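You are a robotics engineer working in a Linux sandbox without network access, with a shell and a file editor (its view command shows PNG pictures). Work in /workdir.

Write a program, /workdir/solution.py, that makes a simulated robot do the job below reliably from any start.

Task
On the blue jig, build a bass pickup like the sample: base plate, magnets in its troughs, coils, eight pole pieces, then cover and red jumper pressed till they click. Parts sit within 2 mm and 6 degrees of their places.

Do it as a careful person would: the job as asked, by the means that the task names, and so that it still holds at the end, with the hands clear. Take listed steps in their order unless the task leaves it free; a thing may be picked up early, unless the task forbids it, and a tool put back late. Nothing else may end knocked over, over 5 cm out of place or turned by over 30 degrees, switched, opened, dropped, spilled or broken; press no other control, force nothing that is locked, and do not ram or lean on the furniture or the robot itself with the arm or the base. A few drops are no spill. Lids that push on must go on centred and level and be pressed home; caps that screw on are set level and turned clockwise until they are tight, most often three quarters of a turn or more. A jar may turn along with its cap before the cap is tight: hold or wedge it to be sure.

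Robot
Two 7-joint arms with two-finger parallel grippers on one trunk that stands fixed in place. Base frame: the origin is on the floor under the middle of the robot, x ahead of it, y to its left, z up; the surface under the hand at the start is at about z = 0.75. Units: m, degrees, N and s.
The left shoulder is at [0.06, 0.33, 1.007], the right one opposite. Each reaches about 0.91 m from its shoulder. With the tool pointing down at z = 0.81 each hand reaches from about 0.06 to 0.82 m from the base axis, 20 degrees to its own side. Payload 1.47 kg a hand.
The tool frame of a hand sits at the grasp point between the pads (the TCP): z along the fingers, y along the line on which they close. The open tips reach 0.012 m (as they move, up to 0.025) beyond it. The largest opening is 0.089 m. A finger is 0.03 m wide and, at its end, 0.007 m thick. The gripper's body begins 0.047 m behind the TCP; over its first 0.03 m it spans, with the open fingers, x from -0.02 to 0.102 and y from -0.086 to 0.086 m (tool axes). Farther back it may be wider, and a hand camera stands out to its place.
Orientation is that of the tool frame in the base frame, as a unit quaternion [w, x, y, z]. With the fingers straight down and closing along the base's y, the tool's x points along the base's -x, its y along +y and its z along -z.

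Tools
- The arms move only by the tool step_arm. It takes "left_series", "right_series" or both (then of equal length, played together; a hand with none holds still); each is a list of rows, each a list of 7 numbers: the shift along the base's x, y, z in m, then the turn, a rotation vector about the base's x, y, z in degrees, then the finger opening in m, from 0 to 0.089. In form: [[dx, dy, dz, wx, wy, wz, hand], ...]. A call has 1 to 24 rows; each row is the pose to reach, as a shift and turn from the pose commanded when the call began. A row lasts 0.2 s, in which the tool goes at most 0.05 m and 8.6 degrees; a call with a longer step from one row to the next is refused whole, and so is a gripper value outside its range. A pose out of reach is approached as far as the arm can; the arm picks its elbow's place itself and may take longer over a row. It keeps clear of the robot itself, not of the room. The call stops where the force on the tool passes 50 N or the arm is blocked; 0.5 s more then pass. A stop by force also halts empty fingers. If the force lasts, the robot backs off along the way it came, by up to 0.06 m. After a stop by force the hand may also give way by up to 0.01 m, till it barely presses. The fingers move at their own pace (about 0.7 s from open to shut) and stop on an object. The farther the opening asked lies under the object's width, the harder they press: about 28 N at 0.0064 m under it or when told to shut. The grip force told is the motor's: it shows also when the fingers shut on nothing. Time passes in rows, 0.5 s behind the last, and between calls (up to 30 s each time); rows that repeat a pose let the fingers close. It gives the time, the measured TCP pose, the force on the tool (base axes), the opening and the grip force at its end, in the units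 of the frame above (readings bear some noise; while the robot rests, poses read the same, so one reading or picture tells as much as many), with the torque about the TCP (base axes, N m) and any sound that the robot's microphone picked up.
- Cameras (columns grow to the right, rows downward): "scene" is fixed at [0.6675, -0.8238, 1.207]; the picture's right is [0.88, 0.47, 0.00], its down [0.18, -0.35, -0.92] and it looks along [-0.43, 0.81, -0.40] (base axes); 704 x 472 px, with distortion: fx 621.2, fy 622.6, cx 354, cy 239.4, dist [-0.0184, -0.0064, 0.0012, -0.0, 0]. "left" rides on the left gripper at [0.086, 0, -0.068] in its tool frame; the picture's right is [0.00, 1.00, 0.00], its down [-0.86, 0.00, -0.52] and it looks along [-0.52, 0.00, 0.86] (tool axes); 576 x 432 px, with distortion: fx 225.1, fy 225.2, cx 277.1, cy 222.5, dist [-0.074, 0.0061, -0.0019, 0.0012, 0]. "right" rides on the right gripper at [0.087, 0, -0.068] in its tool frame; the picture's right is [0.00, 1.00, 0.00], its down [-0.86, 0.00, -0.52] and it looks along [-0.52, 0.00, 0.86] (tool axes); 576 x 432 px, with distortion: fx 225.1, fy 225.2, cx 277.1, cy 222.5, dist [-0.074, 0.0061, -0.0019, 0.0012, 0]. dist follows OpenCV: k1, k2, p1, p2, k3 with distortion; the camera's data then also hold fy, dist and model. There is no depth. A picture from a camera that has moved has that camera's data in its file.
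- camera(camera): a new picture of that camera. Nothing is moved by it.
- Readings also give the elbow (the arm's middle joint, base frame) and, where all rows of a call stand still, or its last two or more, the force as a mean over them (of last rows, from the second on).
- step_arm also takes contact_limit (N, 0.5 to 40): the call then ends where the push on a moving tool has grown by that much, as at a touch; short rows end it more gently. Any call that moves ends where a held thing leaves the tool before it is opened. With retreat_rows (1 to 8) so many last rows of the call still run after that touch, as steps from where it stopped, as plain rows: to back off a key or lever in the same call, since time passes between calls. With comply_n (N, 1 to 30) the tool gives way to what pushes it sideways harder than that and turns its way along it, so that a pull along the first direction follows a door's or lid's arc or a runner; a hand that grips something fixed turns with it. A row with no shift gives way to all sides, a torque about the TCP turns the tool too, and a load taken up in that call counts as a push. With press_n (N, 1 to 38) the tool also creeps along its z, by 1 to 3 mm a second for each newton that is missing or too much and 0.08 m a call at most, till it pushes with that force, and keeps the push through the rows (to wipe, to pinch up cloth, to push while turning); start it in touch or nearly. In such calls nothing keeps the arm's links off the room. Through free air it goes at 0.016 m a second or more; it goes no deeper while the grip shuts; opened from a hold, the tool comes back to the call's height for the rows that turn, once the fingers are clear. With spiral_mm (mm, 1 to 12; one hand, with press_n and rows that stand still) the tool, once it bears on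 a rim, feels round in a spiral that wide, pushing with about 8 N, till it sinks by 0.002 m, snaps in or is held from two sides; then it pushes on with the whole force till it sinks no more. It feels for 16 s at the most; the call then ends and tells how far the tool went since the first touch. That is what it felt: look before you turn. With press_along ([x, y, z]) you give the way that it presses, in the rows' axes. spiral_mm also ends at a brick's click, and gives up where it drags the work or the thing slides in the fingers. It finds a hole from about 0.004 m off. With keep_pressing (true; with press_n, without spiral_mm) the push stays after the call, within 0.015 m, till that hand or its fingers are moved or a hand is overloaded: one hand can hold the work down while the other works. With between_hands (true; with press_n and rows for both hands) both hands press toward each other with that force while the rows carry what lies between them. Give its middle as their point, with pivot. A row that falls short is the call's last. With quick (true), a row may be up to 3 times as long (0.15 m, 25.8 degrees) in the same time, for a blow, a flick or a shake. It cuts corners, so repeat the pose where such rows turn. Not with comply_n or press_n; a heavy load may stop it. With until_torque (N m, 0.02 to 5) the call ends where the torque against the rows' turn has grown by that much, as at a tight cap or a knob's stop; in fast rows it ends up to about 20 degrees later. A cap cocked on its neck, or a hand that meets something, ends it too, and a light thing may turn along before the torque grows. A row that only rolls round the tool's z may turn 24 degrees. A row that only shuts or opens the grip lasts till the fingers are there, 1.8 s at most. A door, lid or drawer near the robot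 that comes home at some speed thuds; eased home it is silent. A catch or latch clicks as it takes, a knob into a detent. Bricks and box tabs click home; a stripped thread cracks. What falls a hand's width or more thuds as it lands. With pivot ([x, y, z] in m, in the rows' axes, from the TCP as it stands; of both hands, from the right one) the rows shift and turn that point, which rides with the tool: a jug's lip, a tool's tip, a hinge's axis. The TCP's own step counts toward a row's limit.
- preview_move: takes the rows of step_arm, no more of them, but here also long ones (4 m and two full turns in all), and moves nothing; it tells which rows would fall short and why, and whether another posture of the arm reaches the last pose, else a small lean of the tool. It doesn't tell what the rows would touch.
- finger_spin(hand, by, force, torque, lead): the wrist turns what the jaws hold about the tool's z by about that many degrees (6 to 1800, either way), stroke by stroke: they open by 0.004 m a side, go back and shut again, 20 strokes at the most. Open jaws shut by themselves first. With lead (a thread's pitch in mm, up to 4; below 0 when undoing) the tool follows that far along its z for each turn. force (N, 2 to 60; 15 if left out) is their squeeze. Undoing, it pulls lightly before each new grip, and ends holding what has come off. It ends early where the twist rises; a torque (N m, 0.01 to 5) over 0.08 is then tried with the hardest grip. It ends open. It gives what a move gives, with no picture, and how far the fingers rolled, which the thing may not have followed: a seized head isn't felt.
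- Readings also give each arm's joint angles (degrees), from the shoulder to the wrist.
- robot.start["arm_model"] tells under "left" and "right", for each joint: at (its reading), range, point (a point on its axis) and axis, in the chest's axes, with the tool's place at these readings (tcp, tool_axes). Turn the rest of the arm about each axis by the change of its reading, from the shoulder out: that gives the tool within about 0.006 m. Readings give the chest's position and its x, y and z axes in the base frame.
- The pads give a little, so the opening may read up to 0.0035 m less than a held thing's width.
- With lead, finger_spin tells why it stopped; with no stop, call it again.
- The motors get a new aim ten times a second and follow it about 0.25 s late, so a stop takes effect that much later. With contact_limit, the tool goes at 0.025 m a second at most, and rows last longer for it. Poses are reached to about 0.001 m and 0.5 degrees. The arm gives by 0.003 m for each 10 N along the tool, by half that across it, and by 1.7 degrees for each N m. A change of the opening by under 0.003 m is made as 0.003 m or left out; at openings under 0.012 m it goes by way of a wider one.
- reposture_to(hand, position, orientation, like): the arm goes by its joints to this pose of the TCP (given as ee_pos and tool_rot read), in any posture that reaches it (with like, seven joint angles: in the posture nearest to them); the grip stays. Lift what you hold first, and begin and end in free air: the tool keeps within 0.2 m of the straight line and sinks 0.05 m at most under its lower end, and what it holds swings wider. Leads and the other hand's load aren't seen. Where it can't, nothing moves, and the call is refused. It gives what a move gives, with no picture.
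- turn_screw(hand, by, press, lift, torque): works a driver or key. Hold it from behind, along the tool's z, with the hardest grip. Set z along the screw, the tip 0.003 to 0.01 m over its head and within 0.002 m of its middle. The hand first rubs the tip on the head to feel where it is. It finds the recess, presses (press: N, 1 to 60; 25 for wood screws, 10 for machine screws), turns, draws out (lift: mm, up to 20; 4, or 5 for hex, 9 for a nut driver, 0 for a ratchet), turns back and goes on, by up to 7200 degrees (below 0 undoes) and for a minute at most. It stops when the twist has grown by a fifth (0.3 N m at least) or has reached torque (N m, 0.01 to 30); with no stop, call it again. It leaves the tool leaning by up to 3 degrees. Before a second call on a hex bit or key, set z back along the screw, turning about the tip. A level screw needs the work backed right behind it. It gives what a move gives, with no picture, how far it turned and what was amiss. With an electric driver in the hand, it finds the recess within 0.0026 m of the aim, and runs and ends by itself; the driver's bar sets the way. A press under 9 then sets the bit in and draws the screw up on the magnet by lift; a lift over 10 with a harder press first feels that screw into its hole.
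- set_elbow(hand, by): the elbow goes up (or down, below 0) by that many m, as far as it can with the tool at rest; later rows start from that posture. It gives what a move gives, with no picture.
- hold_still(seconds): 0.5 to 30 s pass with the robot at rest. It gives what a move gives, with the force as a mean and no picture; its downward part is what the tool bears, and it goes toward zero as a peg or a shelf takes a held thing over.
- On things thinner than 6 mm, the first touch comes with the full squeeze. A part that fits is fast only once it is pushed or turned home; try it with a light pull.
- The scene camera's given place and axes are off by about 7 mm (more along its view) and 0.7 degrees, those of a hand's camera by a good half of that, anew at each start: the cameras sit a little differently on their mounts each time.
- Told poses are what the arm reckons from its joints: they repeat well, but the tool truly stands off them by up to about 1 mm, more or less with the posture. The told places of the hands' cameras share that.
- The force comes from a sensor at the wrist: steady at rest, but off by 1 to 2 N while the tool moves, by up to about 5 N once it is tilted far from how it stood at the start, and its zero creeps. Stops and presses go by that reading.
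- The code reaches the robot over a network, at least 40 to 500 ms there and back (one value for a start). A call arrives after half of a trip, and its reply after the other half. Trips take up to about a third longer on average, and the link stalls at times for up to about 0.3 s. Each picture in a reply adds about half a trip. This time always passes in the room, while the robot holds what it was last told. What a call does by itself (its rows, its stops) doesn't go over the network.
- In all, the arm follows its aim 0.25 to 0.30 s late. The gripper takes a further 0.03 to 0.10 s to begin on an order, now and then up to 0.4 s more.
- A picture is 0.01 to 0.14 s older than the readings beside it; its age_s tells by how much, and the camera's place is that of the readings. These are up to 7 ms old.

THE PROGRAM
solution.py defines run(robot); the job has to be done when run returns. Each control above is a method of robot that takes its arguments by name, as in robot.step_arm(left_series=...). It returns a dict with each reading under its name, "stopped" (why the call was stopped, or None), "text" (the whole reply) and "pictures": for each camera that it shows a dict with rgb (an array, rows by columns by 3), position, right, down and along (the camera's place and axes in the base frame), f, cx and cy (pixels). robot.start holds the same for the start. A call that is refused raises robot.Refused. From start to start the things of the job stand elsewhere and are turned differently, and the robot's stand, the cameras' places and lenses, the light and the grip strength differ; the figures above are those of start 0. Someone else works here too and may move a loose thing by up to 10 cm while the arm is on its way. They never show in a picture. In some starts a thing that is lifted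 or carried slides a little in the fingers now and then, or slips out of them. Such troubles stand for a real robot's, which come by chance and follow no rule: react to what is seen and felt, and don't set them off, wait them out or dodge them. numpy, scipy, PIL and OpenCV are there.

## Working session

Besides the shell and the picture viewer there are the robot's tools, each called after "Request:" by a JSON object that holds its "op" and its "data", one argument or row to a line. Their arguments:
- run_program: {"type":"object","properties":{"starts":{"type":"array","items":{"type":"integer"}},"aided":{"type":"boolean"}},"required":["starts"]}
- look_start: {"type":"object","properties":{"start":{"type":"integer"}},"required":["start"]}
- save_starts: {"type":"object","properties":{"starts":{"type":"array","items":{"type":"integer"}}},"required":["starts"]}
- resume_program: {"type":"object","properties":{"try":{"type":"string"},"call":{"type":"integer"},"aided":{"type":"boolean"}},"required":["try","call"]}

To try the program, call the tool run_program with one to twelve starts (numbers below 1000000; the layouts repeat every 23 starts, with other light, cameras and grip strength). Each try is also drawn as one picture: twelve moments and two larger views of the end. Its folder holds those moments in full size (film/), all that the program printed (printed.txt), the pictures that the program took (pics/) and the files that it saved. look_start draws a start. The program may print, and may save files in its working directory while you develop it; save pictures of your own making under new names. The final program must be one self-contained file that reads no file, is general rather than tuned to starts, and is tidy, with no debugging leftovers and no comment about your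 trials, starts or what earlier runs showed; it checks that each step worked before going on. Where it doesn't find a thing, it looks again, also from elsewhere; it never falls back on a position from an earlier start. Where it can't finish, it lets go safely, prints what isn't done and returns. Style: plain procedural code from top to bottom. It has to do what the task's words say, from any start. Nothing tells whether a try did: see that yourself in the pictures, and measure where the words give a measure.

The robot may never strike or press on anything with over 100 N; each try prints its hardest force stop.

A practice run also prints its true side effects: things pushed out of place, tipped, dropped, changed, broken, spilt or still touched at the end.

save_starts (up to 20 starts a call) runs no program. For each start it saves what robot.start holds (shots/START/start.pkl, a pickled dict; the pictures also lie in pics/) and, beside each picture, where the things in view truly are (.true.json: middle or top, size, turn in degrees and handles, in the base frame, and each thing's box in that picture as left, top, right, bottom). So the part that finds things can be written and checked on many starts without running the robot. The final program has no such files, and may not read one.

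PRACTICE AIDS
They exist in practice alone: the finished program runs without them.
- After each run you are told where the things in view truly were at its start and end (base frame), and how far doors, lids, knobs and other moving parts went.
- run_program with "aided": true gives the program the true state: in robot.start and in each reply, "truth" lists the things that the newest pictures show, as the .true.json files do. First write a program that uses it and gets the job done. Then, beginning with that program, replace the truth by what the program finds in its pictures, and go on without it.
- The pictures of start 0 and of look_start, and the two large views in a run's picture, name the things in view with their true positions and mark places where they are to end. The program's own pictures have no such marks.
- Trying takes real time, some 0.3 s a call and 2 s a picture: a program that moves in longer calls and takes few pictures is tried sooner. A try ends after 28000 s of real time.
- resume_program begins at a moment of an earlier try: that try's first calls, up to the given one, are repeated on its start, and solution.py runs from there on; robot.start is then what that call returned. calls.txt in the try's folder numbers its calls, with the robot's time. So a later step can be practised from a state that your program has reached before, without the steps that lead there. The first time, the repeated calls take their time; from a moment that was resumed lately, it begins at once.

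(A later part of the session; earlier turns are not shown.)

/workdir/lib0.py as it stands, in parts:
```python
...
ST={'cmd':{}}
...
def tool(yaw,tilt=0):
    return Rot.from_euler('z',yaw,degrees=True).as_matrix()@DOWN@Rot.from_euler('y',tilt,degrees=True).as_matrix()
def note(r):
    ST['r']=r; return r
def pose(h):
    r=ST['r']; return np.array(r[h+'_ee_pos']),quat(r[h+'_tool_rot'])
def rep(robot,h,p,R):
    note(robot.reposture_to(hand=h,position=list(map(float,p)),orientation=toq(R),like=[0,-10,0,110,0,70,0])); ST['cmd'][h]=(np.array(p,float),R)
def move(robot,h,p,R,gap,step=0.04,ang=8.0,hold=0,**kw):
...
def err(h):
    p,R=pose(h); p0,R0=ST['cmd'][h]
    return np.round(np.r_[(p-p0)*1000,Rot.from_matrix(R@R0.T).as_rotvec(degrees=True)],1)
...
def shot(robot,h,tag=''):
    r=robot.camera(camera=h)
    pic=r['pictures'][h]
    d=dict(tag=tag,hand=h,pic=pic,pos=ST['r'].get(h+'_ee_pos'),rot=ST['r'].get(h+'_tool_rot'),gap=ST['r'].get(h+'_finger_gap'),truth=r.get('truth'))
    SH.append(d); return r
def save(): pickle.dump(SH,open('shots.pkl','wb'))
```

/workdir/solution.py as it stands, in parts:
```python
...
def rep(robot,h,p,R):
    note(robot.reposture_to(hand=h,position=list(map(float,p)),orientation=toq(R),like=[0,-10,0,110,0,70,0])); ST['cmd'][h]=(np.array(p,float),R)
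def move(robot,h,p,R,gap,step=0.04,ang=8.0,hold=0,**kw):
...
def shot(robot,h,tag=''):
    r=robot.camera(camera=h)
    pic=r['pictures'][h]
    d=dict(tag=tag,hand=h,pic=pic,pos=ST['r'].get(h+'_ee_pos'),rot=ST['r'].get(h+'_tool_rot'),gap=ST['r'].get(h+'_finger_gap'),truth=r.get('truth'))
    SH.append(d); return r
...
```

View /workdir/v/b.png

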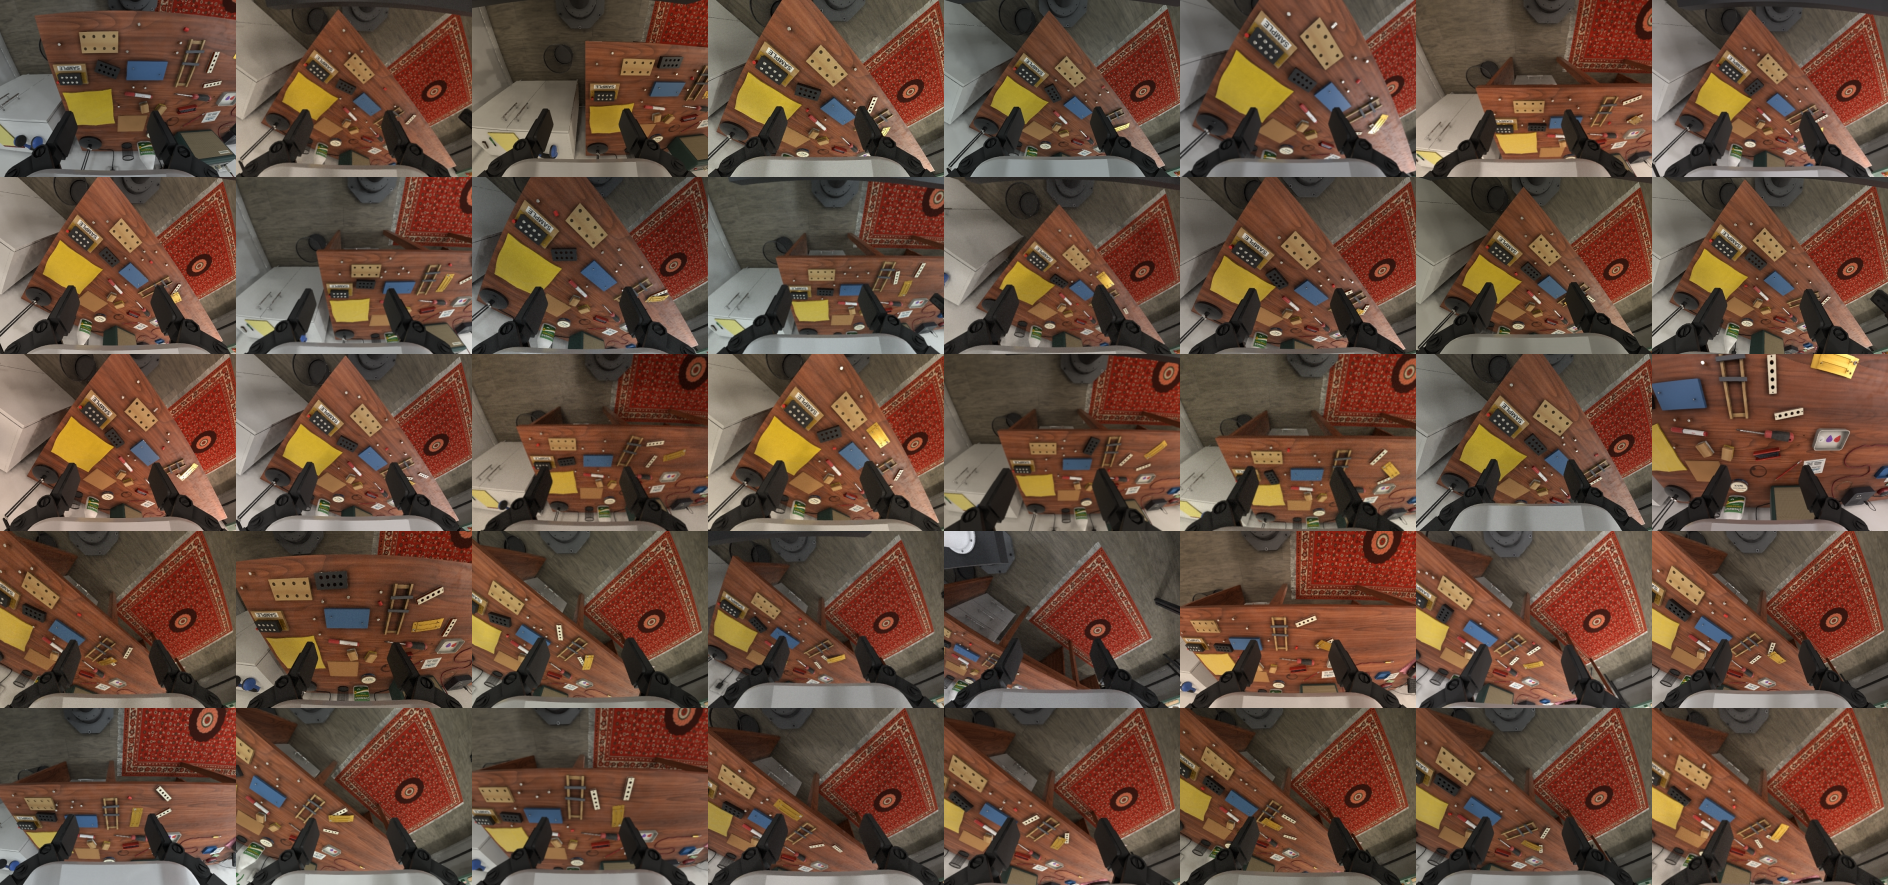

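```bash
cd /workdir
cat lib0.py > solution.py; cat >> solution.py <<'E'
def run(robot):
    note(robot.start)
    rep(robot,'left',[0.35,0.45,1.0],tool(180)); rep(robot,'right',[0.35,-0.33,1.0],tool(180))
    h='left'
    for yaw,tilt,P in [(270,30,(0.36,0.70)),(270,50,(0.36,0.72)),(270,60,(0.36,0.72)),(270,68,(0.36,0.72)),(270,-25,(0.36,0.62)),(270,-35,(0.36,0.62)),(270,-42,(0.36,0.62)),(270,-50,(0.36,0.62)),(135,60,(0.44,0.56)),(135,68,(0.44,0.56)),(135,75,(0.44,0.56))]:
        R=tool(yaw,tilt); 
        low=min((R@np.array([x,0,0.025]))[2] for x in (-0.015,0.015))
        move(robot,h,[*P,0.90],R,0.018)
        r=move(robot,h,[*P,0.75-low+0.03],R,0.018,hold=1)
        if np.abs(err(h)[:3]).max()>3:
            print('short',yaw,tilt,err(h),r['text'].split('\n')[-1][:200]); ST['cmd'][h]=pose(h)
        else:
            r=move(robot,h,[*P,0.75-low-0.003],R,0.018,step=0.0015,contact_limit=3)
            print(yaw,tilt,round((pose(h)[0][2]+low-0.75)*1000,1),r[h+'_force'],r[h+'_wrist_torque'],r[h+'_joint angles'],(r['stopped'] or '')[:70])
        move(robot,h,[*P,0.90],R,0.018)
    move(robot,h,[0.42,0.1,0.9],tool(180),0.018)
    rep(robot,'right',[0.42,-0.10,0.98],tool(270,60)); shot(robot,'right','side')
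    save()
E
```

```text
(no output)
```

Request:
{"op": "run_program", "data": {
  "starts": [0],
  "aided": true
}}

```text
start 0: the program ran to its end; ended at 135 s after 49 calls; force stops 0; side effects: none; picture: runs/008_start0/film.png
truly, at the start (base frame, m): base plate middle [0.387, 0.413, 0.756], turned 81.0 degrees; magnet bar middle [0.432, 0.135, 0.764], turned -92.0 degrees; wound coil middle [0.527, 0.298, 0.756], turned -78.0 degrees; magnet bar middle [0.384, 0.134, 0.764], turned -87.0 degrees; wound coil middle [0.425, 0.241, 0.756], turned -176.0 degrees; pole piece middle [0.305, -0.096, 0.759], turned 104.0 degrees; pole piece middle [0.361, -0.374, 0.759], turned -117.0 degrees; pole piece middle [0.391, 0.06, 0.759], turned -154.0 degrees; pole piece middle [0.652, -0.154, 0.759], turned -129.0 degrees; pole piece middle [0.39, -0.129, 0.759], turned 106.0 degrees; pole piece middle [0.539, -0.091, 0.759], turned 91.0 degrees; pole piece middle [0.356, 0.063, 0.759], turned -21.0 degrees; pole piece middle [0.543, -0.037, 0.759], turned 125.0 degrees; pickup cover middle [0.46, -0.204, 0.759], turned -112.0 degrees; red jumper middle [0.312, 0.076, 0.756], turned 75.0 degrees; cross screwdriver middle [0.595, 0.22, 0.765], turned -97.0 degrees
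truly, at the end (base frame, m): base plate middle [0.387, 0.413, 0.756], turned 81.0 degrees; magnet bar middle [0.432, 0.135, 0.764], turned -92.0 degrees; wound coil middle [0.527, 0.298, 0.756], turned -78.0 degrees; magnet bar middle [0.384, 0.134, 0.764], turned -87.0 degrees; wound coil middle [0.425, 0.241, 0.756], turned -176.0 degrees; pole piece middle [0.305, -0.096, 0.759], turned 104.0 degrees; pole piece middle [0.361, -0.374, 0.759], turned -117.0 degrees; pole piece middle [0.391, 0.06, 0.759], turned -154.0 degrees; pole piece middle [0.652, -0.154, 0.759], turned -129.0 degrees; pole piece middle [0.39, -0.129, 0.759], turned 106.0 degrees; pole piece middle [0.539, -0.091, 0.759], turned 91.0 degrees; pole piece middle [0.356, 0.063, 0.759], turned -21.0 degrees; pole piece middle [0.543, -0.037, 0.759], turned 125.0 degrees; pickup cover middle [0.46, -0.204, 0.759], turned -112.0 degrees; red jumper middle [0.312, 0.076, 0.756], turned 75.0 degrees; parts rest middle [0.442, 0.135, 0.756], turned -89.0 degrees
270 30 1.0 [0.0, -0.2, 0.6] [-0.04, 0.01, 0.02] [-20.0, 17.4, -30.7, 137.9, -69.2, 11.7, 108.9] stopped in row 22 (left hand): the force on the tool changed by as muc
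270 50 1.1 [-0.1, -0.3, 0.5] [-0.02, 0.01, 0.02] [-22.3, 20.4, -21.3, 135.9, -109.0, 30.4, 152.1] stopped in row 23 (left hand): the force on the tool changed by as muc
270 60 1.1 [-0.1, -0.2, 0.4] [-0.02, 0.0, 0.03] [-19.8, 23.3, -18.3, 137.8, -114.8, 43.5, 162.8] stopped in row 22 (left hand): the force on the tool changed by as muc
270 68 1.2 [0.1, -0.6, 0.8] [-0.03, 0.01, 0.04] [-17.7, 27.5, -16.0, 138.4, -115.7, 54.5, 169.0] stopped in row 23 (left hand): the force on the tool changed by as muc
270 -25 1.2 [0.1, 0.0, 0.3] [0.01, 0.02, -0.01] [-23.3, 25.3, -29.7, 119.8, 30.5, 63.1, 17.0] stopped in row 22 (left hand): the force on the tool changed by as muc
270 -35 1.1 [0.1, 0.1, 0.3] [0.01, 0.03, -0.03] [-28.3, 32.1, -28.9, 111.4, 34.1, 75.7, 13.5] stopped in row 23 (left hand): the force on the tool changed by as muc
270 -42 0.8 [0.0, -0.2, 0.3] [0.02, 0.03, -0.02] [-32.5, 37.4, -27.5, 104.7, 35.6, 84.7, 11.9] stopped in row 22 (left hand): the force on the tool changed by as muc
270 -50 5.0 [-0.4, 0.0, 0.8] [0.12, 0.06, 0.03] [-36.9, 42.9, -25.6, 97.6, 36.8, 94.0, 11.1] stopped in row 20 (left hand): the force on the tool changed by as muc
135 60 1.4 [0.1, 0.1, 0.3] [-0.01, 0.0, -0.05] [-42.2, 30.2, -14.2, 125.3, 71.9, 73.0, -155.2] stopped in row 22 (left hand): the force on the tool changed by as muc
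135 68 1.1 [0.1, 0.0, 0.5] [0.0, 0.0, -0.05] [-45.7, 35.7, -13.7, 122.1, 73.8, 81.3, -159.1] stopped in row 22 (left hand): the force on the tool changed by as muc
135 75 11.8 [0.1, 0.0, -0.2] [0.0, 0.0, -0.06] [-48.8, 38.9, -12.9, 120.0, 74.9, 88.2, -160.8] stopped in row 15 (left hand): the force on the tool changed by as muc
```

```bash
cd /workdir
mkdir -p src; cat > src/a_base.py <<'E'
"""Builds a bass pickup on the blue jig. Lengths are in metres, angles in degrees."""
import cv2
import numpy as np
from scipy.spatial.transform import Rotation

MM = 0.001
UP = np.array([0.0, 0.0, 1.0])
HANDS = ("left", "right")
TABLE = 0.75
OPEN = 0.089
CARRY_HEIGHT = TABLE + 0.056
FULL_STRETCH = 0.644

state = {}


# ---------------------------------------------------------------- frames

def frame(x=0.0, y=0.0, z=0.0, yaw=0.0, pitch=0.0, roll=0.0):
    pose = np.eye(4)
    pose[:3, :3] = Rotation.from_euler("ZYX", [yaw, pitch, roll], degrees=True).as_matrix()
    pose[:3, 3] = x, y, z
    return pose


def hand_frame(point, yaw, tilt=0.0):
    """Fingers down with the camera toward `yaw`; a positive tilt raises the camera's side."""
    return frame(*point, yaw=yaw, pitch=-tilt, roll=180.0)


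def nudge(step):
    """The small motion of a shift and a rotation vector in radians."""
    pose = np.eye(4)
    pose[:3, :3] = cv2.Rodrigues(np.array(step[3:6], float))[0]
    pose[:3, 3] = step[:3]
    return pose


def shifted(pose, shift):
    pose = pose.copy()
    pose[:3, 3] += shift
    return pose


def apply(pose, points):
    return np.asarray(points) @ pose[:3, :3].T + pose[:3, 3]


def inverse(pose):
    return np.linalg.inv(pose)


def norm(vectors):
    return np.linalg.norm(vectors, axis=-1)


def unit(vectors):
    return vectors / np.maximum(norm(vectors), 1e-9)[..., None]


def wrap(angle):
    return (angle + 180.0) % 360.0 - 180.0


def heading(vector):
    return float(np.degrees(np.arctan2(vector[1], vector[0])))


def turn_between(start, end):
    return Rotation.from_matrix(end[:3, :3] @ start[:3, :3].T).as_rotvec(degrees=True)


def apart(one, other):
    """The distance of two poses over the table."""
    return float(norm(one[:2, 3] - other[:2, 3]))


# ---------------------------------------------------------------- the arms

def tip_length(gap):
    """How far the fingertips stand beyond the TCP; they swing on 55 mm links."""
    return float(np.sqrt(0.055 ** 2 - (gap / 2 - 0.0089) ** 2)) - 0.0294


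def posture(hand, pose):
    """Shoulder-to-wrist distance, wrist bend and wrist roll of the elbow-up arm at a pose."""
    along, side = pose[:3, 2], pose[:3, 0]
    centre = pose[:3, 3] - 0.247 * along - state["shoulder"][hand]
    forearm = centre
    for _ in range(5):
        offset = unit(forearm - along * (forearm @ along))
        wrist = centre - 0.076 * offset
        span = float(norm(wrist))
        bend = np.arccos(np.clip((span ** 2 + 0.0347) / (0.7024 * span), -1, 1))
        pitch = np.arcsin(wrist[2] / span) - bend - np.radians(12.75)
        forearm = np.append(unit(wrist[:2]) * np.cos(pitch), np.sin(pitch))
    roll = np.arctan2(offset @ pose[:3, 1], offset @ side)
    return span, np.degrees(np.arccos(np.clip(forearm @ along, -1, 1))), np.degrees(roll)


def reachable(hand, pose, spare=0.0):
    span, bend, roll = posture(hand, pose)
    return 0.19 < span < FULL_STRETCH - spare and bend > 14 and abs(roll) < 162


def bearing(hand, point):
    return heading(point[:2] - state["shoulder"][hand][:2])


def drawn_in(hand, pose):
    """The pose, moved toward the shoulder as far as the arm's length demands."""
    for _ in range(3):
        excess = max(posture(hand, pose)[0] - FULL_STRETCH, 0.0)
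        pose = shifted(pose, -excess * np.append(unit(pose[:2, 3] - state["shoulder"][hand][:2]), 0))
    return pose


def measured(hand):
    w, x, y, z = state["reading"][hand + "_tool_rot"]
    pose = frame(*state["reading"][hand + "_ee_pos"])
    pose[:3, :3] = Rotation.from_quat([x, y, z, w]).as_matrix()
    return pose


def finger_gap(hand):
    return state["reading"][hand + "_finger_gap"]


def play(hand, poses, **options):
    """Sends one row per pose. Returns why the arm stopped, or None."""
    for first in range(0, len(poses), 24):
        chunk, start = poses[first:first + 24], state["aim"][hand]
        rows = [[*(pose[:3, 3] - start[:3, 3]).tolist(), *turn_between(start, pose).tolist(),
                 float(state["gap"][hand])] for pose in chunk]
        reply = state["reading"] = state["robot"].step_arm(**{hand + "_series": rows}, **options)
        state["heard"] += reply["text"].lower()
        state["aim"][hand], here = chunk[-1], measured(hand)
        if reply["stopped"] or norm(here[:3, 3] - chunk[-1][:3, 3]) > 0.015:
            state["aim"][hand] = here
            return reply["stopped"] or "fell short"
    return None


def rows_between(hand, start, end, step=0.04):
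    """Poses on a straight line, turning the way round that the last joint allows."""
    yaws = [heading(pose[:3, 1]) + 90 for pose in (start, end)]
    bearings = [bearing(hand, pose[:3, 3]) for pose in (start, end)]
    spin = wrap(yaws[1] - bearings[1]) - wrap(yaws[0] - bearings[0]) + wrap(bearings[1] - bearings[0])
    leans = [frame(yaw=-yaw) @ pose for yaw, pose in zip(yaws, (start, end))]
    lean, shift = turn_between(*leans), end[:3, 3] - start[:3, 3]
    count = max(1, int(np.ceil(max(norm(shift) / step, np.hypot(spin, norm(lean)) / 7.2))))
    poses = []
    for part in np.arange(1, count + 1) / count:
        pose = frame(yaw=yaws[0] + spin * part) @ nudge([0, 0, 0, *np.radians(lean * part)]) @ leans[0]
        pose[:3, 3] = start[:3, 3] + shift * part
        poses.append(pose)
    return poses


def move(hand, end, step=0.04, rest=1, **options):
    return play(hand, rows_between(hand, state["aim"][hand], end, step) + [end] * rest, **options)


def set_fingers(hand, gap):
    state["gap"][hand] = gap
    return play(hand, [state["aim"][hand]] * 3)


def travel(hand, end, gap=None, below=0.0):
    """Up, across and down to a pose; `below` is how far a load hangs under the fingertips."""
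    other = HANDS[hand == "left"]
    if state["busy"] == other:
        park(other)
    state["busy"] = hand
    start, safe = state["aim"][hand], CARRY_HEIGHT + 0.031 + below
    over_start, over_end = (drawn_in(hand, shifted(pose, UP * max(safe - pose[2, 3], 0))) for pose in (start, end))
    rise = rows_between(hand, start, over_start, 0.025) if over_start[2, 3] > start[2, 3] + MM else []
    across = [drawn_in(hand, pose) for pose in rows_between(hand, over_start, over_end, 0.036)]
    descent = rows_between(hand, over_end, end, 0.025) if over_end[2, 3] > end[2, 3] + MM else []
    if gap is not None and abs(gap - state["gap"][hand]) > MM:
        if rise:
            play(hand, rise)
        rise, state["gap"][hand] = [], gap
        across += [across[-1]] * max(0, 4 - len(across))
    return play(hand, rise + across + descent + [(across + descent)[-1]] * 2)


def park(hand):
    state["busy"] = hand
    point = state["shoulder"][hand] + [0.27, 0.2 if hand == "left" else -0.2, -0.02]
    travel(hand, hand_frame(point, bearing(hand, point)))
    state["busy"] = None


def unfold(hand, pose):
    """Takes the arm by its joints to a pose, with the elbow up."""
    x, y, z, w = Rotation.from_matrix(pose[:3, :3]).as_quat()
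    state["reading"] = state["robot"].reposture_to(
        hand=hand, position=pose[:3, 3].tolist(), orientation=[w, x, y, z], like=[0, -10, 0, 110, 0, 70, 0])
    state["aim"][hand] = measured(hand)


def pointing_at(hand, point, distance, spare=0.01):
    """The most upright pose in reach whose fingers point at a spot from a distance."""
    for tilt in range(0, 56, 5):
        pose = hand_frame(point, bearing(hand, point), tilt) @ frame(z=-distance)
        if reachable(hand, pose, spare):
            return pose
    return drawn_in(hand, hand_frame(point, bearing(hand, point), 45) @ frame(z=-distance))


def nearer_hand(point):
    return min(HANDS, key=lambda hand: norm(point[:2] - state["shoulder"][hand][:2]))


E
cat > src/b_cam.py <<'E'
# ---------------------------------------------------------------- pictures

def take_view(hand):
    picture = state["robot"].camera(camera=hand)["pictures"][hand]
    return make_view(hand, picture, measured(hand), finger_gap(hand))


def make_view(hand, picture, tool, gap):
    told = frame(*picture["position"])
    told[:3, :3] = Rotation.from_matrix(np.array([picture[k] for k in ("right", "down", "along")]).T).as_matrix()
    return {"hand": hand, "rgb": picture["rgb"], "told": told, "tool": tool, "gap": gap,
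            "focus": np.array([picture["f"], picture["fy"]]), "centre": np.array([picture["cx"], picture["cy"]]),
            "dist": picture["dist"], "blockers": hand_boxes(tool, gap)}


def camera_pose(view):
    return view["told"] @ state["mount"][view["hand"]]


def colours(view):
    return view["rgb"].astype(np.float32) * state["gain"][view["hand"]]


def project(view, points, camera=None):
    local = apply(inverse(camera_pose(view) if camera is None else camera), points)
    depth = np.maximum(local[..., 2], MM)
    x, y = np.clip(local[..., 0] / depth, -3, 3), np.clip(local[..., 1] / depth, -3, 3)
    k1, k2, p1, p2 = view["dist"][:4]
    square = x * x + y * y
    radial = 1 + square * (k1 + k2 * square)
    bent = np.stack([x * radial + 2 * p1 * x * y + p2 * (square + 2 * x * x),
                     y * radial + 2 * p2 * x * y + p1 * (square + 2 * y * y)], -1)
    return bent * view["focus"] + view["centre"]


def sample(image, pixels):
    pixels = pixels.astype(np.float32)
    return cv2.remap(image, pixels[..., 0], pixels[..., 1], cv2.INTER_LINEAR, borderMode=cv2.BORDER_REPLICATE)


def hand_boxes(tool, gap):
    """Boxes (pose, half sizes) round the fingers and their links."""
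    tip, boxes = tip_length(gap), []
    for side in (-1, 1):
        boxes.append((tool @ frame(0, side * (gap / 2 + 0.005), tip - 0.029), np.array([0.017, 0.006, 0.031])))
        boxes.append((tool @ frame(0, side * (gap / 2 + 0.01), tip - 0.046), np.array([0.02, 0.011, 0.026])))
        boxes.append((tool @ frame(0, side * (gap / 4 + 0.043), tip - 0.075), np.array([0.022, 0.043 - gap / 4, 0.027])))
    return boxes


def visible(view, points, pixels, blockers=()):
    """Which points lie in the picture with no box between them and the camera."""
    seen = (pixels.min(-1) > 3) & (pixels[..., 0] < view["rgb"].shape[1] - 4) & (pixels[..., 1] < 395)
    eye = camera_pose(view)[:3, 3]
    for pose, half in [*view["blockers"], *blockers]:
        origin = apply(inverse(pose), eye)
        way = (points - eye) @ pose[:3, :3] + 1e-12
        one, other = (-half - origin) / way, (half - origin) / way
        enter, leave = np.minimum(one, other).max(-1), np.maximum(one, other).min(-1)
        seen &= ~((enter < leave) & (enter < 1) & (leave > 0))
    return seen


def plan_grid(centre, half, cell, height):
    """Points of a level square; rows run along y, columns along x."""
    steps = np.arange(-half, half + cell / 2, cell)
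    x, y = np.meshgrid(centre[0] + steps, centre[1] + steps)
    return np.stack([x, y, np.full_like(x, height)], -1)


def from_above(view, grid):
    """The picture's colours on a grid of points, and which of them it shows."""
    pixels = project(view, grid)
    coarse = visible(view, grid[::3, ::3], pixels[::3, ::3]).astype(np.uint8)
    return sample(colours(view), pixels), cv2.resize(coarse, grid.shape[1::-1], interpolation=cv2.INTER_NEAREST) > 0


def patches(mask, grid):
    """Pose, length, width and filled share of the smallest rectangle round each patch."""
    cell, found = grid[0, 1, 0] - grid[0, 0, 0], []
    for contour in cv2.findContours(mask.astype(np.uint8), cv2.RETR_EXTERNAL, cv2.CHAIN_APPROX_SIMPLE)[0]:
        (column, row), (length, width), yaw = cv2.minAreaRect(contour)
        if width > length:
            length, width, yaw = width, length, yaw + 90
        if width >= 2:
            pose = frame(*(grid[0, 0] + [column * cell, row * cell, 0]), yaw=yaw)
            found.append((pose, (length + 1) * cell, (width + 1) * cell, cv2.contourArea(contour) / (length * width)))
    return found


# ---------------------------------------------------------------- fitting a part's edges to pictures
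# An outline has one row per edge point: its place, the edge's direction, the way out of the part,
# the side from which it can be seen, and the mix of red, green and blue that falls on the way out.

def edge(start, end, outward, facing, mix):
    start, end = np.array(start) * MM, np.array(end) * MM
    count = max(3, int(norm(end - start) / 0.002))
    points = start + (end - start) * ((np.arange(count) + 1) / (count + 1))[:, None]
    return np.hstack([points, np.tile(np.r_[unit(end - start), outward, facing, mix], (count, 1))])


def ring(x, y, z, radius, mix, count=14):
    angles = (np.arange(count) + 0.5) * 2 * np.pi / count
    out = np.stack([np.cos(angles), np.sin(angles), 0 * angles], -1)
    return np.hstack([([x, y, z] + radius * out) * MM, np.cross(UP, out), out, np.tile(np.r_[UP, mix], (count, 1))])


def rectangle(half_length, half_width, top, mix, foot=None):
    """The rim of a top face; with `foot`, a side that faces the camera ends at that height instead."""
    corners = np.array([[1, -1, 0], [1, 1, 0], [-1, 1, 0], [-1, -1, 0], [1, -1, 0]]) * [half_length, half_width, 0]
    rows = []
    for start, end in zip(corners, corners[1:]):
        out = unit(start + end)
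        rows.append(edge(start + top * UP, end + top * UP, out, UP if foot is None else -out, mix))
        if foot is not None:
            rows.append(edge(start + foot * UP, end + foot * UP, out, out, mix))
    return np.vstack(rows)


def find_edges(view, image, outline, pose, window, blockers):
    """For each visible outline point, the strongest fall of colour across it within `window` pixels."""
    points = apply(pose, outline[:, :3])
    pixels = project(view, points)
    facing = np.sum(outline[:, 9:12] @ pose[:3, :3].T * (camera_pose(view)[:3, 3] - points), -1) > 0
    keep = facing & visible(view, points, pixels, blockers)
    outline, pixels = outline[keep], pixels[keep]
    if not len(outline):
        return None
    along, out = (project(view, apply(pose, outline[:, :3] + 1e-4 * outline[:, k:k + 3])) - pixels for k in (3, 6))
    along = unit(along)
    across = along[:, ::-1] * [1, -1]
    across *= np.sign(np.sum(across * out, -1) + 1e-12)[:, None]
    offsets = np.arange(-window - 1.5, window + 1.6, 0.5)
    lines = pixels[:, None] + offsets[None, :, None] * across[:, None]
    profile = sum(sample(image, lines + k * along[:, None]) for k in (-1, 0, 1)) / 3
    profile = np.einsum("nkc,nc->nk", profile, outline[:, 12:15])
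    fall = profile[:, :-4] - profile[:, 4:]
    offsets = offsets[2:-2]
    best = 1 + np.argmax((fall * (1 - 0.4 * (offsets / (window + 0.5)) ** 2))[:, 1:-1], 1)
    before, peak, after = (fall[np.arange(len(best)), best + k] for k in (-1, 0, 1))
    shift = offsets[best] + np.clip(0.25 * (after - before) / np.maximum(2 * peak - before - after, 1e-3), -0.5, 0.5)
    return outline[:, :3], pixels + shift[:, None] * across, across, np.clip((peak - 5) / 15, 0, 1)


def fit(outline, views, pose, leeway, windows=(6, 3, 2, 2), blockers=(), mount=False):
    """Moves a pose, and with `mount` the camera on its hand too, until the outline lies on the edges.

    `leeway` is the expected error of the six freedoms (mm and degrees, in the part's axes).
    Returns the pose, the share of visible points that lie on an edge, and their number.
    """
    hand, images = views[0]["hand"], [colours(view) for view in views]
    leeway = np.r_[leeway, [4, 4, 4, 0.6, 0.6, 0.6] if mount else []]
    spread = leeway * np.resize(np.repeat([MM, np.pi / 180], 3), len(leeway))
    start, start_mount, step = pose, state["mount"][hand], np.zeros(len(spread))

    def misses(step, edges):
        offset = start_mount @ nudge(step[6:] * spread[6:]) if mount else None
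        return np.concatenate([
            np.sum((project(view, apply(start @ nudge(step * spread), points),
                            view["told"] @ offset if mount else None) - found) * across, -1)
            for view, points, found, across, _ in edges])

    for window in windows:
        edges = [(view, *found) for view, image in zip(views, images)
                 if (found := find_edges(view, image, outline, pose, window, blockers))]
        if not edges:
            return start, 0.0, 0
        strength = np.concatenate([found[4] for found in edges])
        miss = misses(step, edges)
        slopes = np.stack([(misses(step + 0.01 * axis, edges) - miss) / 0.01 for axis in np.eye(len(step))], -1)
        change = np.zeros(len(step))
        for scale in (window, window / 2, window / 4, window / 4):
            weight = strength / (1 + ((miss + slopes @ change) / scale) ** 2) ** 2
            normal = slopes.T * weight @ slopes + np.eye(len(step))
            change = -np.linalg.solve(normal, slopes.T * weight @ miss + step)
        step, miss = step + change, miss + slopes @ change
        pose = start @ nudge(step * spread)
        if mount:
            state["mount"][hand] = start_mount @ nudge(step[6:] * spread[6:])
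    return pose, float(np.mean((np.abs(miss) < 1.0) & (strength > 0.4))), len(miss)


E
cat > src/d_jig.py <<'E'
# ---------------------------------------------------------------- the jig, and calibrating on it

BLUE = np.array([-0.7, 0.0, 0.7])
JIG_TOP = 15 * MM
JIG_OUTLINE = rectangle(80, 40, 15, BLUE, foot=0)
WOOD_COLOUR = np.array([130.0, 80.0, 62.0])


def jig_in(view):
    grid = plan_grid(camera_pose(view)[:3, 3], 0.6, 0.003, TABLE + JIG_TOP / 2)
    image, seen = from_above(view, grid)
    blue = seen & (image[..., 2] > 1.25 * image[..., 0] + 8) & (image[..., 2] > image[..., 1])
    found = []
    for pose, length, width, fill in patches(blue, grid):
        if 0.12 < length < 0.2 and 0.06 < width < 0.115 and fill > 0.6:
            found.append(fit(JIG_OUTLINE, [view], shifted(pose, -UP * JIG_TOP / 2), (8, 8, 2, 0.3, 0.3, 5)))
    return [(share * count, pose) for pose, share, count in found if share > 0.5]


def find_jig():
    """Looks down from high up. The jig's x axis is made to point to the robot's right."""
    for forward, outward in ((0.42, -0.06), (0.62, -0.06), (0.42, 0.2), (0.3, -0.06)):
        found = []
        for hand in HANDS:
            point = state["shoulder"][hand] + [forward, outward if hand == "left" else -outward, 0.04]
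            unfold(hand, hand_frame(point, 0, 28))
            found += jig_in(take_view(hand))
        if found:
            jig = max(found, key=lambda entry: entry[0])[1]
            yaw = heading(jig[:3, 0])
            return frame(*jig[:2, 3], TABLE, yaw if np.sin(np.radians(yaw)) < 0 else yaw + 180)
    return None


def calibrate(hand, jig):
    """Finds how the camera sits on its hand, from a touch of the jig and views all round it."""
    top = apply(jig, [0, 0, JIG_TOP])
    over = pointing_at(hand, top, 0.07, spare=0.02)
    views = []
    for roll, along in ((-135, 0), (-45, 0), (-45, 0.06), (45, -0.06), (45, 0), (135, 0)):
        travel(hand, drawn_in(hand, shifted(over @ frame(yaw=roll), jig[:3, 0] * along)), OPEN)
        views.append(take_view(hand))
    ring_points = apply(jig, [[[x, y, 0] for x in np.linspace(-0.16, 0.16, 40)] for y in (-0.09, -0.06, 0.06, 0.09)])
    wood = np.vstack([sample(view["rgb"], pixels)[visible(view, ring_points, pixels)]
                      for view in views for pixels in [project(view, ring_points)]]).astype(float)
    state["gain"][hand] = (WOOD_COLOUR / np.median(wood[wood[:, 0] > 1.25 * wood[:, 1]], 0)).astype(np.float32)
    height = TABLE
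    touch = pointing_at(hand, top, 0.02, spare=0.015)
    if reachable(hand, touch):
        drop = max((touch[2, :3] @ [x, 0, tip_length(0.02)]) * -1 for x in (-0.015, 0.015))
        touch[2, 3] = top[2] + drop
        travel(hand, shifted(touch, UP * 0.006), 0.02)
        if move(hand, shifted(touch, -UP * 0.006), step=0.001, rest=0, contact_limit=3):
            height = measured(hand)[2, 3] - drop - JIG_TOP - 0.0004
    jig = frame(*jig[:2, 3], height, heading(jig[:3, 0]))
    return fit(JIG_OUTLINE, views, jig, (8, 8, 0.02, 0.01, 0.01, 3), (16, 10, 6, 3, 2, 2), mount=True)


def survey_spots(jig, alongs, acrosses):
    views = []
    spots = [apply(jig, [along, across, 0]) for k, along in enumerate(alongs) for across in acrosses[::1 - 2 * (k % 2)]]
    for hand in sorted(HANDS, key=lambda hand: hand != state["busy"]):
        for spot in spots:
            if nearer_hand(spot) == hand:
                travel(hand, pointing_at(hand, spot, 0.14), OPEN)
                views.append(take_view(hand))
    return views


def begin(robot):
    start = robot.start
    state.update(robot=robot, reading=start, heard="", busy=None)
    state["shoulder"] = {hand: np.add(start["chest position"], start["arm_model"][hand]["point"][0]) for hand in HANDS}
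    state["aim"] = {hand: measured(hand) for hand in HANDS}
    state["gap"] = {hand: OPEN for hand in HANDS}
    state["mount"] = {hand: np.eye(4) for hand in HANDS}
    state["gain"] = {hand: np.ones(3, np.float32) for hand in HANDS}


E
cat > dev.py <<'E'


import pickle, time, traceback
LOG = {"views": [], "truth": []}
_take_view, _run = take_view, run
def take_view(hand):
    reply = state["robot"].camera(camera=hand)
    view = make_view(hand, reply["pictures"][hand], measured(hand), finger_gap(hand))
    view["n"] = len(LOG["views"]); view["time"] = state["reading"]["time"]; view["tag"] = traceback.extract_stack()[-2].name
    LOG["views"].append(view); LOG["truth"].append(reply.get("truth"))
    return view
def run(robot):
    t0 = time.time(); c0 = time.process_time()
    try:
        _run(robot)
    except Exception:
        print(traceback.format_exc())
    LOG["state"] = {k: v for k, v in state.items() if k not in ("robot", "reading", "heard")}
    pickle.dump(LOG, open("log.pkl", "wb"))
    print("real", round(time.time() - t0), "cpu", round(time.process_time() - c0), "views", len(LOG["views"]))
E
cat > t_survey.py <<'E'
def run(robot):
    begin(robot)
    jig = find_jig()
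    park("left"); park("right")
    state["jig0"] = jig; state["jig"] = {}
    for hand in HANDS:
        state["jig"][hand], share, n = calibrate(hand, jig)
        m = state["mount"][hand]
        print(hand, (state["jig"][hand][:3, 3] * 1000).round(1), round(heading(state["jig"][hand][:3, 0]), 2), round(share, 2), n, (m[:3, 3] * 1000).round(1), turn_between(np.eye(4), m).round(2), state["gain"][hand].round(2))
    survey_spots(jig, np.arange(-0.49, 0.4, 0.14)[::-1], (-0.08, 0.1))
E
cat src/a_base.py src/b_cam.py src/d_jig.py t_survey.py dev.py > solution.py; python3 -c "import solution"
```

```text
(no output)
```

Request:
{"op": "run_program", "data": {
  "starts": [0,6],
  "aided": true
}}

```text
start 0: the program ran to its end; ended at 148 s after 68 calls; force stops 0; side effects: none; picture: runs/009_start0/film.png
truly, at the start (base frame, m): base plate middle [0.387, 0.413, 0.756], turned 81.0 degrees; magnet bar middle [0.432, 0.135, 0.764], turned -92.0 degrees; wound coil middle [0.527, 0.298, 0.756], turned -78.0 degrees; magnet bar middle [0.384, 0.134, 0.764], turned -87.0 degrees; wound coil middle [0.425, 0.241, 0.756], turned -176.0 degrees; pole piece middle [0.305, -0.096, 0.759], turned 104.0 degrees; pole piece middle [0.361, -0.374, 0.759], turned -117.0 degrees; pole piece middle [0.391, 0.06, 0.759], turned -154.0 degrees; pole piece middle [0.652, -0.154, 0.759], turned -129.0 degrees; pole piece middle [0.39, -0.129, 0.759], turned 106.0 degrees; pole piece middle [0.539, -0.091, 0.759], turned 91.0 degrees; pole piece middle [0.356, 0.063, 0.759], turned -21.0 degrees; pole piece middle [0.543, -0.037, 0.759], turned 125.0 degrees; pickup cover middle [0.46, -0.204, 0.759], turned -112.0 degrees; red jumper middle [0.312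, 0.076, 0.756], turned 75.0 degrees; cross screwdriver middle [0.595, 0.22, 0.765], turned -97.0 degrees
truly, at the end (base frame, m): base plate middle [0.387, 0.413, 0.756], turned 81.0 degrees; magnet bar middle [0.432, 0.135, 0.764], turned -92.0 degrees; wound coil middle [0.527, 0.298, 0.756], turned -78.0 degrees; magnet bar middle [0.384, 0.134, 0.764], turned -87.0 degrees; wound coil middle [0.425, 0.241, 0.756], turned -176.0 degrees; pole piece middle [0.305, -0.096, 0.759], turned 104.0 degrees; pole piece middle [0.361, -0.374, 0.759], turned -117.0 degrees; pole piece middle [0.391, 0.06, 0.759], turned -154.0 degrees; pole piece middle [0.652, -0.154, 0.759], turned -129.0 degrees; pole piece middle [0.39, -0.129, 0.759], turned 106.0 degrees; pole piece middle [0.539, -0.091, 0.759], turned 91.0 degrees; pole piece middle [0.356, 0.063, 0.759], turned -21.0 degrees; pole piece middle [0.543, -0.037, 0.759], turned 125.0 degrees; pickup cover middle [0.46, -0.204, 0.759], turned -112.0 degrees; red jumper middle [0.312, 0.076, 0.756], turned 75.0 degrees; guitar pick middle [0.619, 0.436, 0.752], turned -60.0 degrees
left [465.7 -46.3 751.5] -89.88 0.95 1348 [ 1.2 -3.  -2.8] [-0.09  0.07 -0.16] [1.23 1.25 1.29]
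right [464.  -44.3 750.2] -89.99 0.97 1374 [ 2.2 -2.3  0.5] [-0.68  0.06  0.16] [1.55 1.48 1.51]
real 157 cpu 1 views 28

start 6: the program ran to its end; ended at 144 s after 68 calls; force stops 0; side effects: none; picture: runs/009_start6/film.png
truly, at the start (base frame, m): base plate middle [0.728, 0.427, 0.767], turned -120.0 degrees; magnet bar middle [0.649, 0.19, 0.764], turned -93.0 degrees; wound coil middle [0.71, 0.411, 0.756], turned -57.0 degrees; magnet bar middle [0.601, 0.19, 0.764], turned -88.0 degrees; wound coil middle [0.579, 0.305, 0.756], turned -65.0 degrees; pole piece middle [0.612, 0.042, 0.759], turned 158.0 degrees; pole piece middle [0.647, -0.342, 0.759], turned -130.0 degrees; pole piece middle [0.569, -0.081, 0.759], turned 29.0 degrees; pole piece middle [0.725, -0.216, 0.759], turned 87.0 degrees; pole piece middle [0.561, -0.302, 0.759], turned 81.0 degrees; pole piece middle [0.564, -0.008, 0.759], turned 70.0 degrees; pole piece middle [0.694, -0.108, 0.759], turned -26.0 degrees; pole piece middle [0.685, 0.13, 0.759], turned 7.0 degrees; pickup cover middle [0.751, -0.139, 0.759], turned -93.0 degrees; red jumper middle [0.74, 0.267, 0.756], turned -19.0 degrees; pole rack middle [0.61, -0.18, 0.754], turned -90.0 degrees
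truly, at the end (base frame, m): base plate middle [0.728, 0.427, 0.767], turned -120.0 degrees; magnet bar middle [0.649, 0.19, 0.764], turned -93.0 degrees; wound coil middle [0.71, 0.411, 0.756], turned -57.0 degrees; magnet bar middle [0.601, 0.19, 0.764], turned -88.0 degrees; wound coil middle [0.579, 0.305, 0.756], turned -65.0 degrees; pole piece middle [0.612, 0.042, 0.759], turned 158.0 degrees; pole piece middle [0.647, -0.342, 0.759], turned -130.0 degrees; pole piece middle [0.569, -0.081, 0.759], turned 29.0 degrees; pole piece middle [0.725, -0.216, 0.759], turned 87.0 degrees; pole piece middle [0.561, -0.302, 0.759], turned 81.0 degrees; pole piece middle [0.564, -0.008, 0.759], turned 70.0 degrees; pole piece middle [0.694, -0.108, 0.759], turned -26.0 degrees; pole piece middle [0.685, 0.13, 0.759], turned 7.0 degrees; pickup cover middle [0.751, -0.139, 0.759], turned -93.0 degrees; red jumper middle [0.74, 0.267, 0.756], turned -19.0 degrees; guitar pick middle [0.869, 0.486, 0.752], turned -60.0 degrees
left [715.7   4.4 750.3] -90.19 0.87 1389 [ 0.2 -0.1 -2.5] [-0.11 -0.48  0.2 ] [0.99 1.08 1.24]
right [713.6   3.5 750. ] -90.24 0.83 1409 [ 2.1 -2.3 -8.8] [-0.43 -0.1   0.42] [1.02 1.1  1.24]
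real 156 cpu 1 views 28
```

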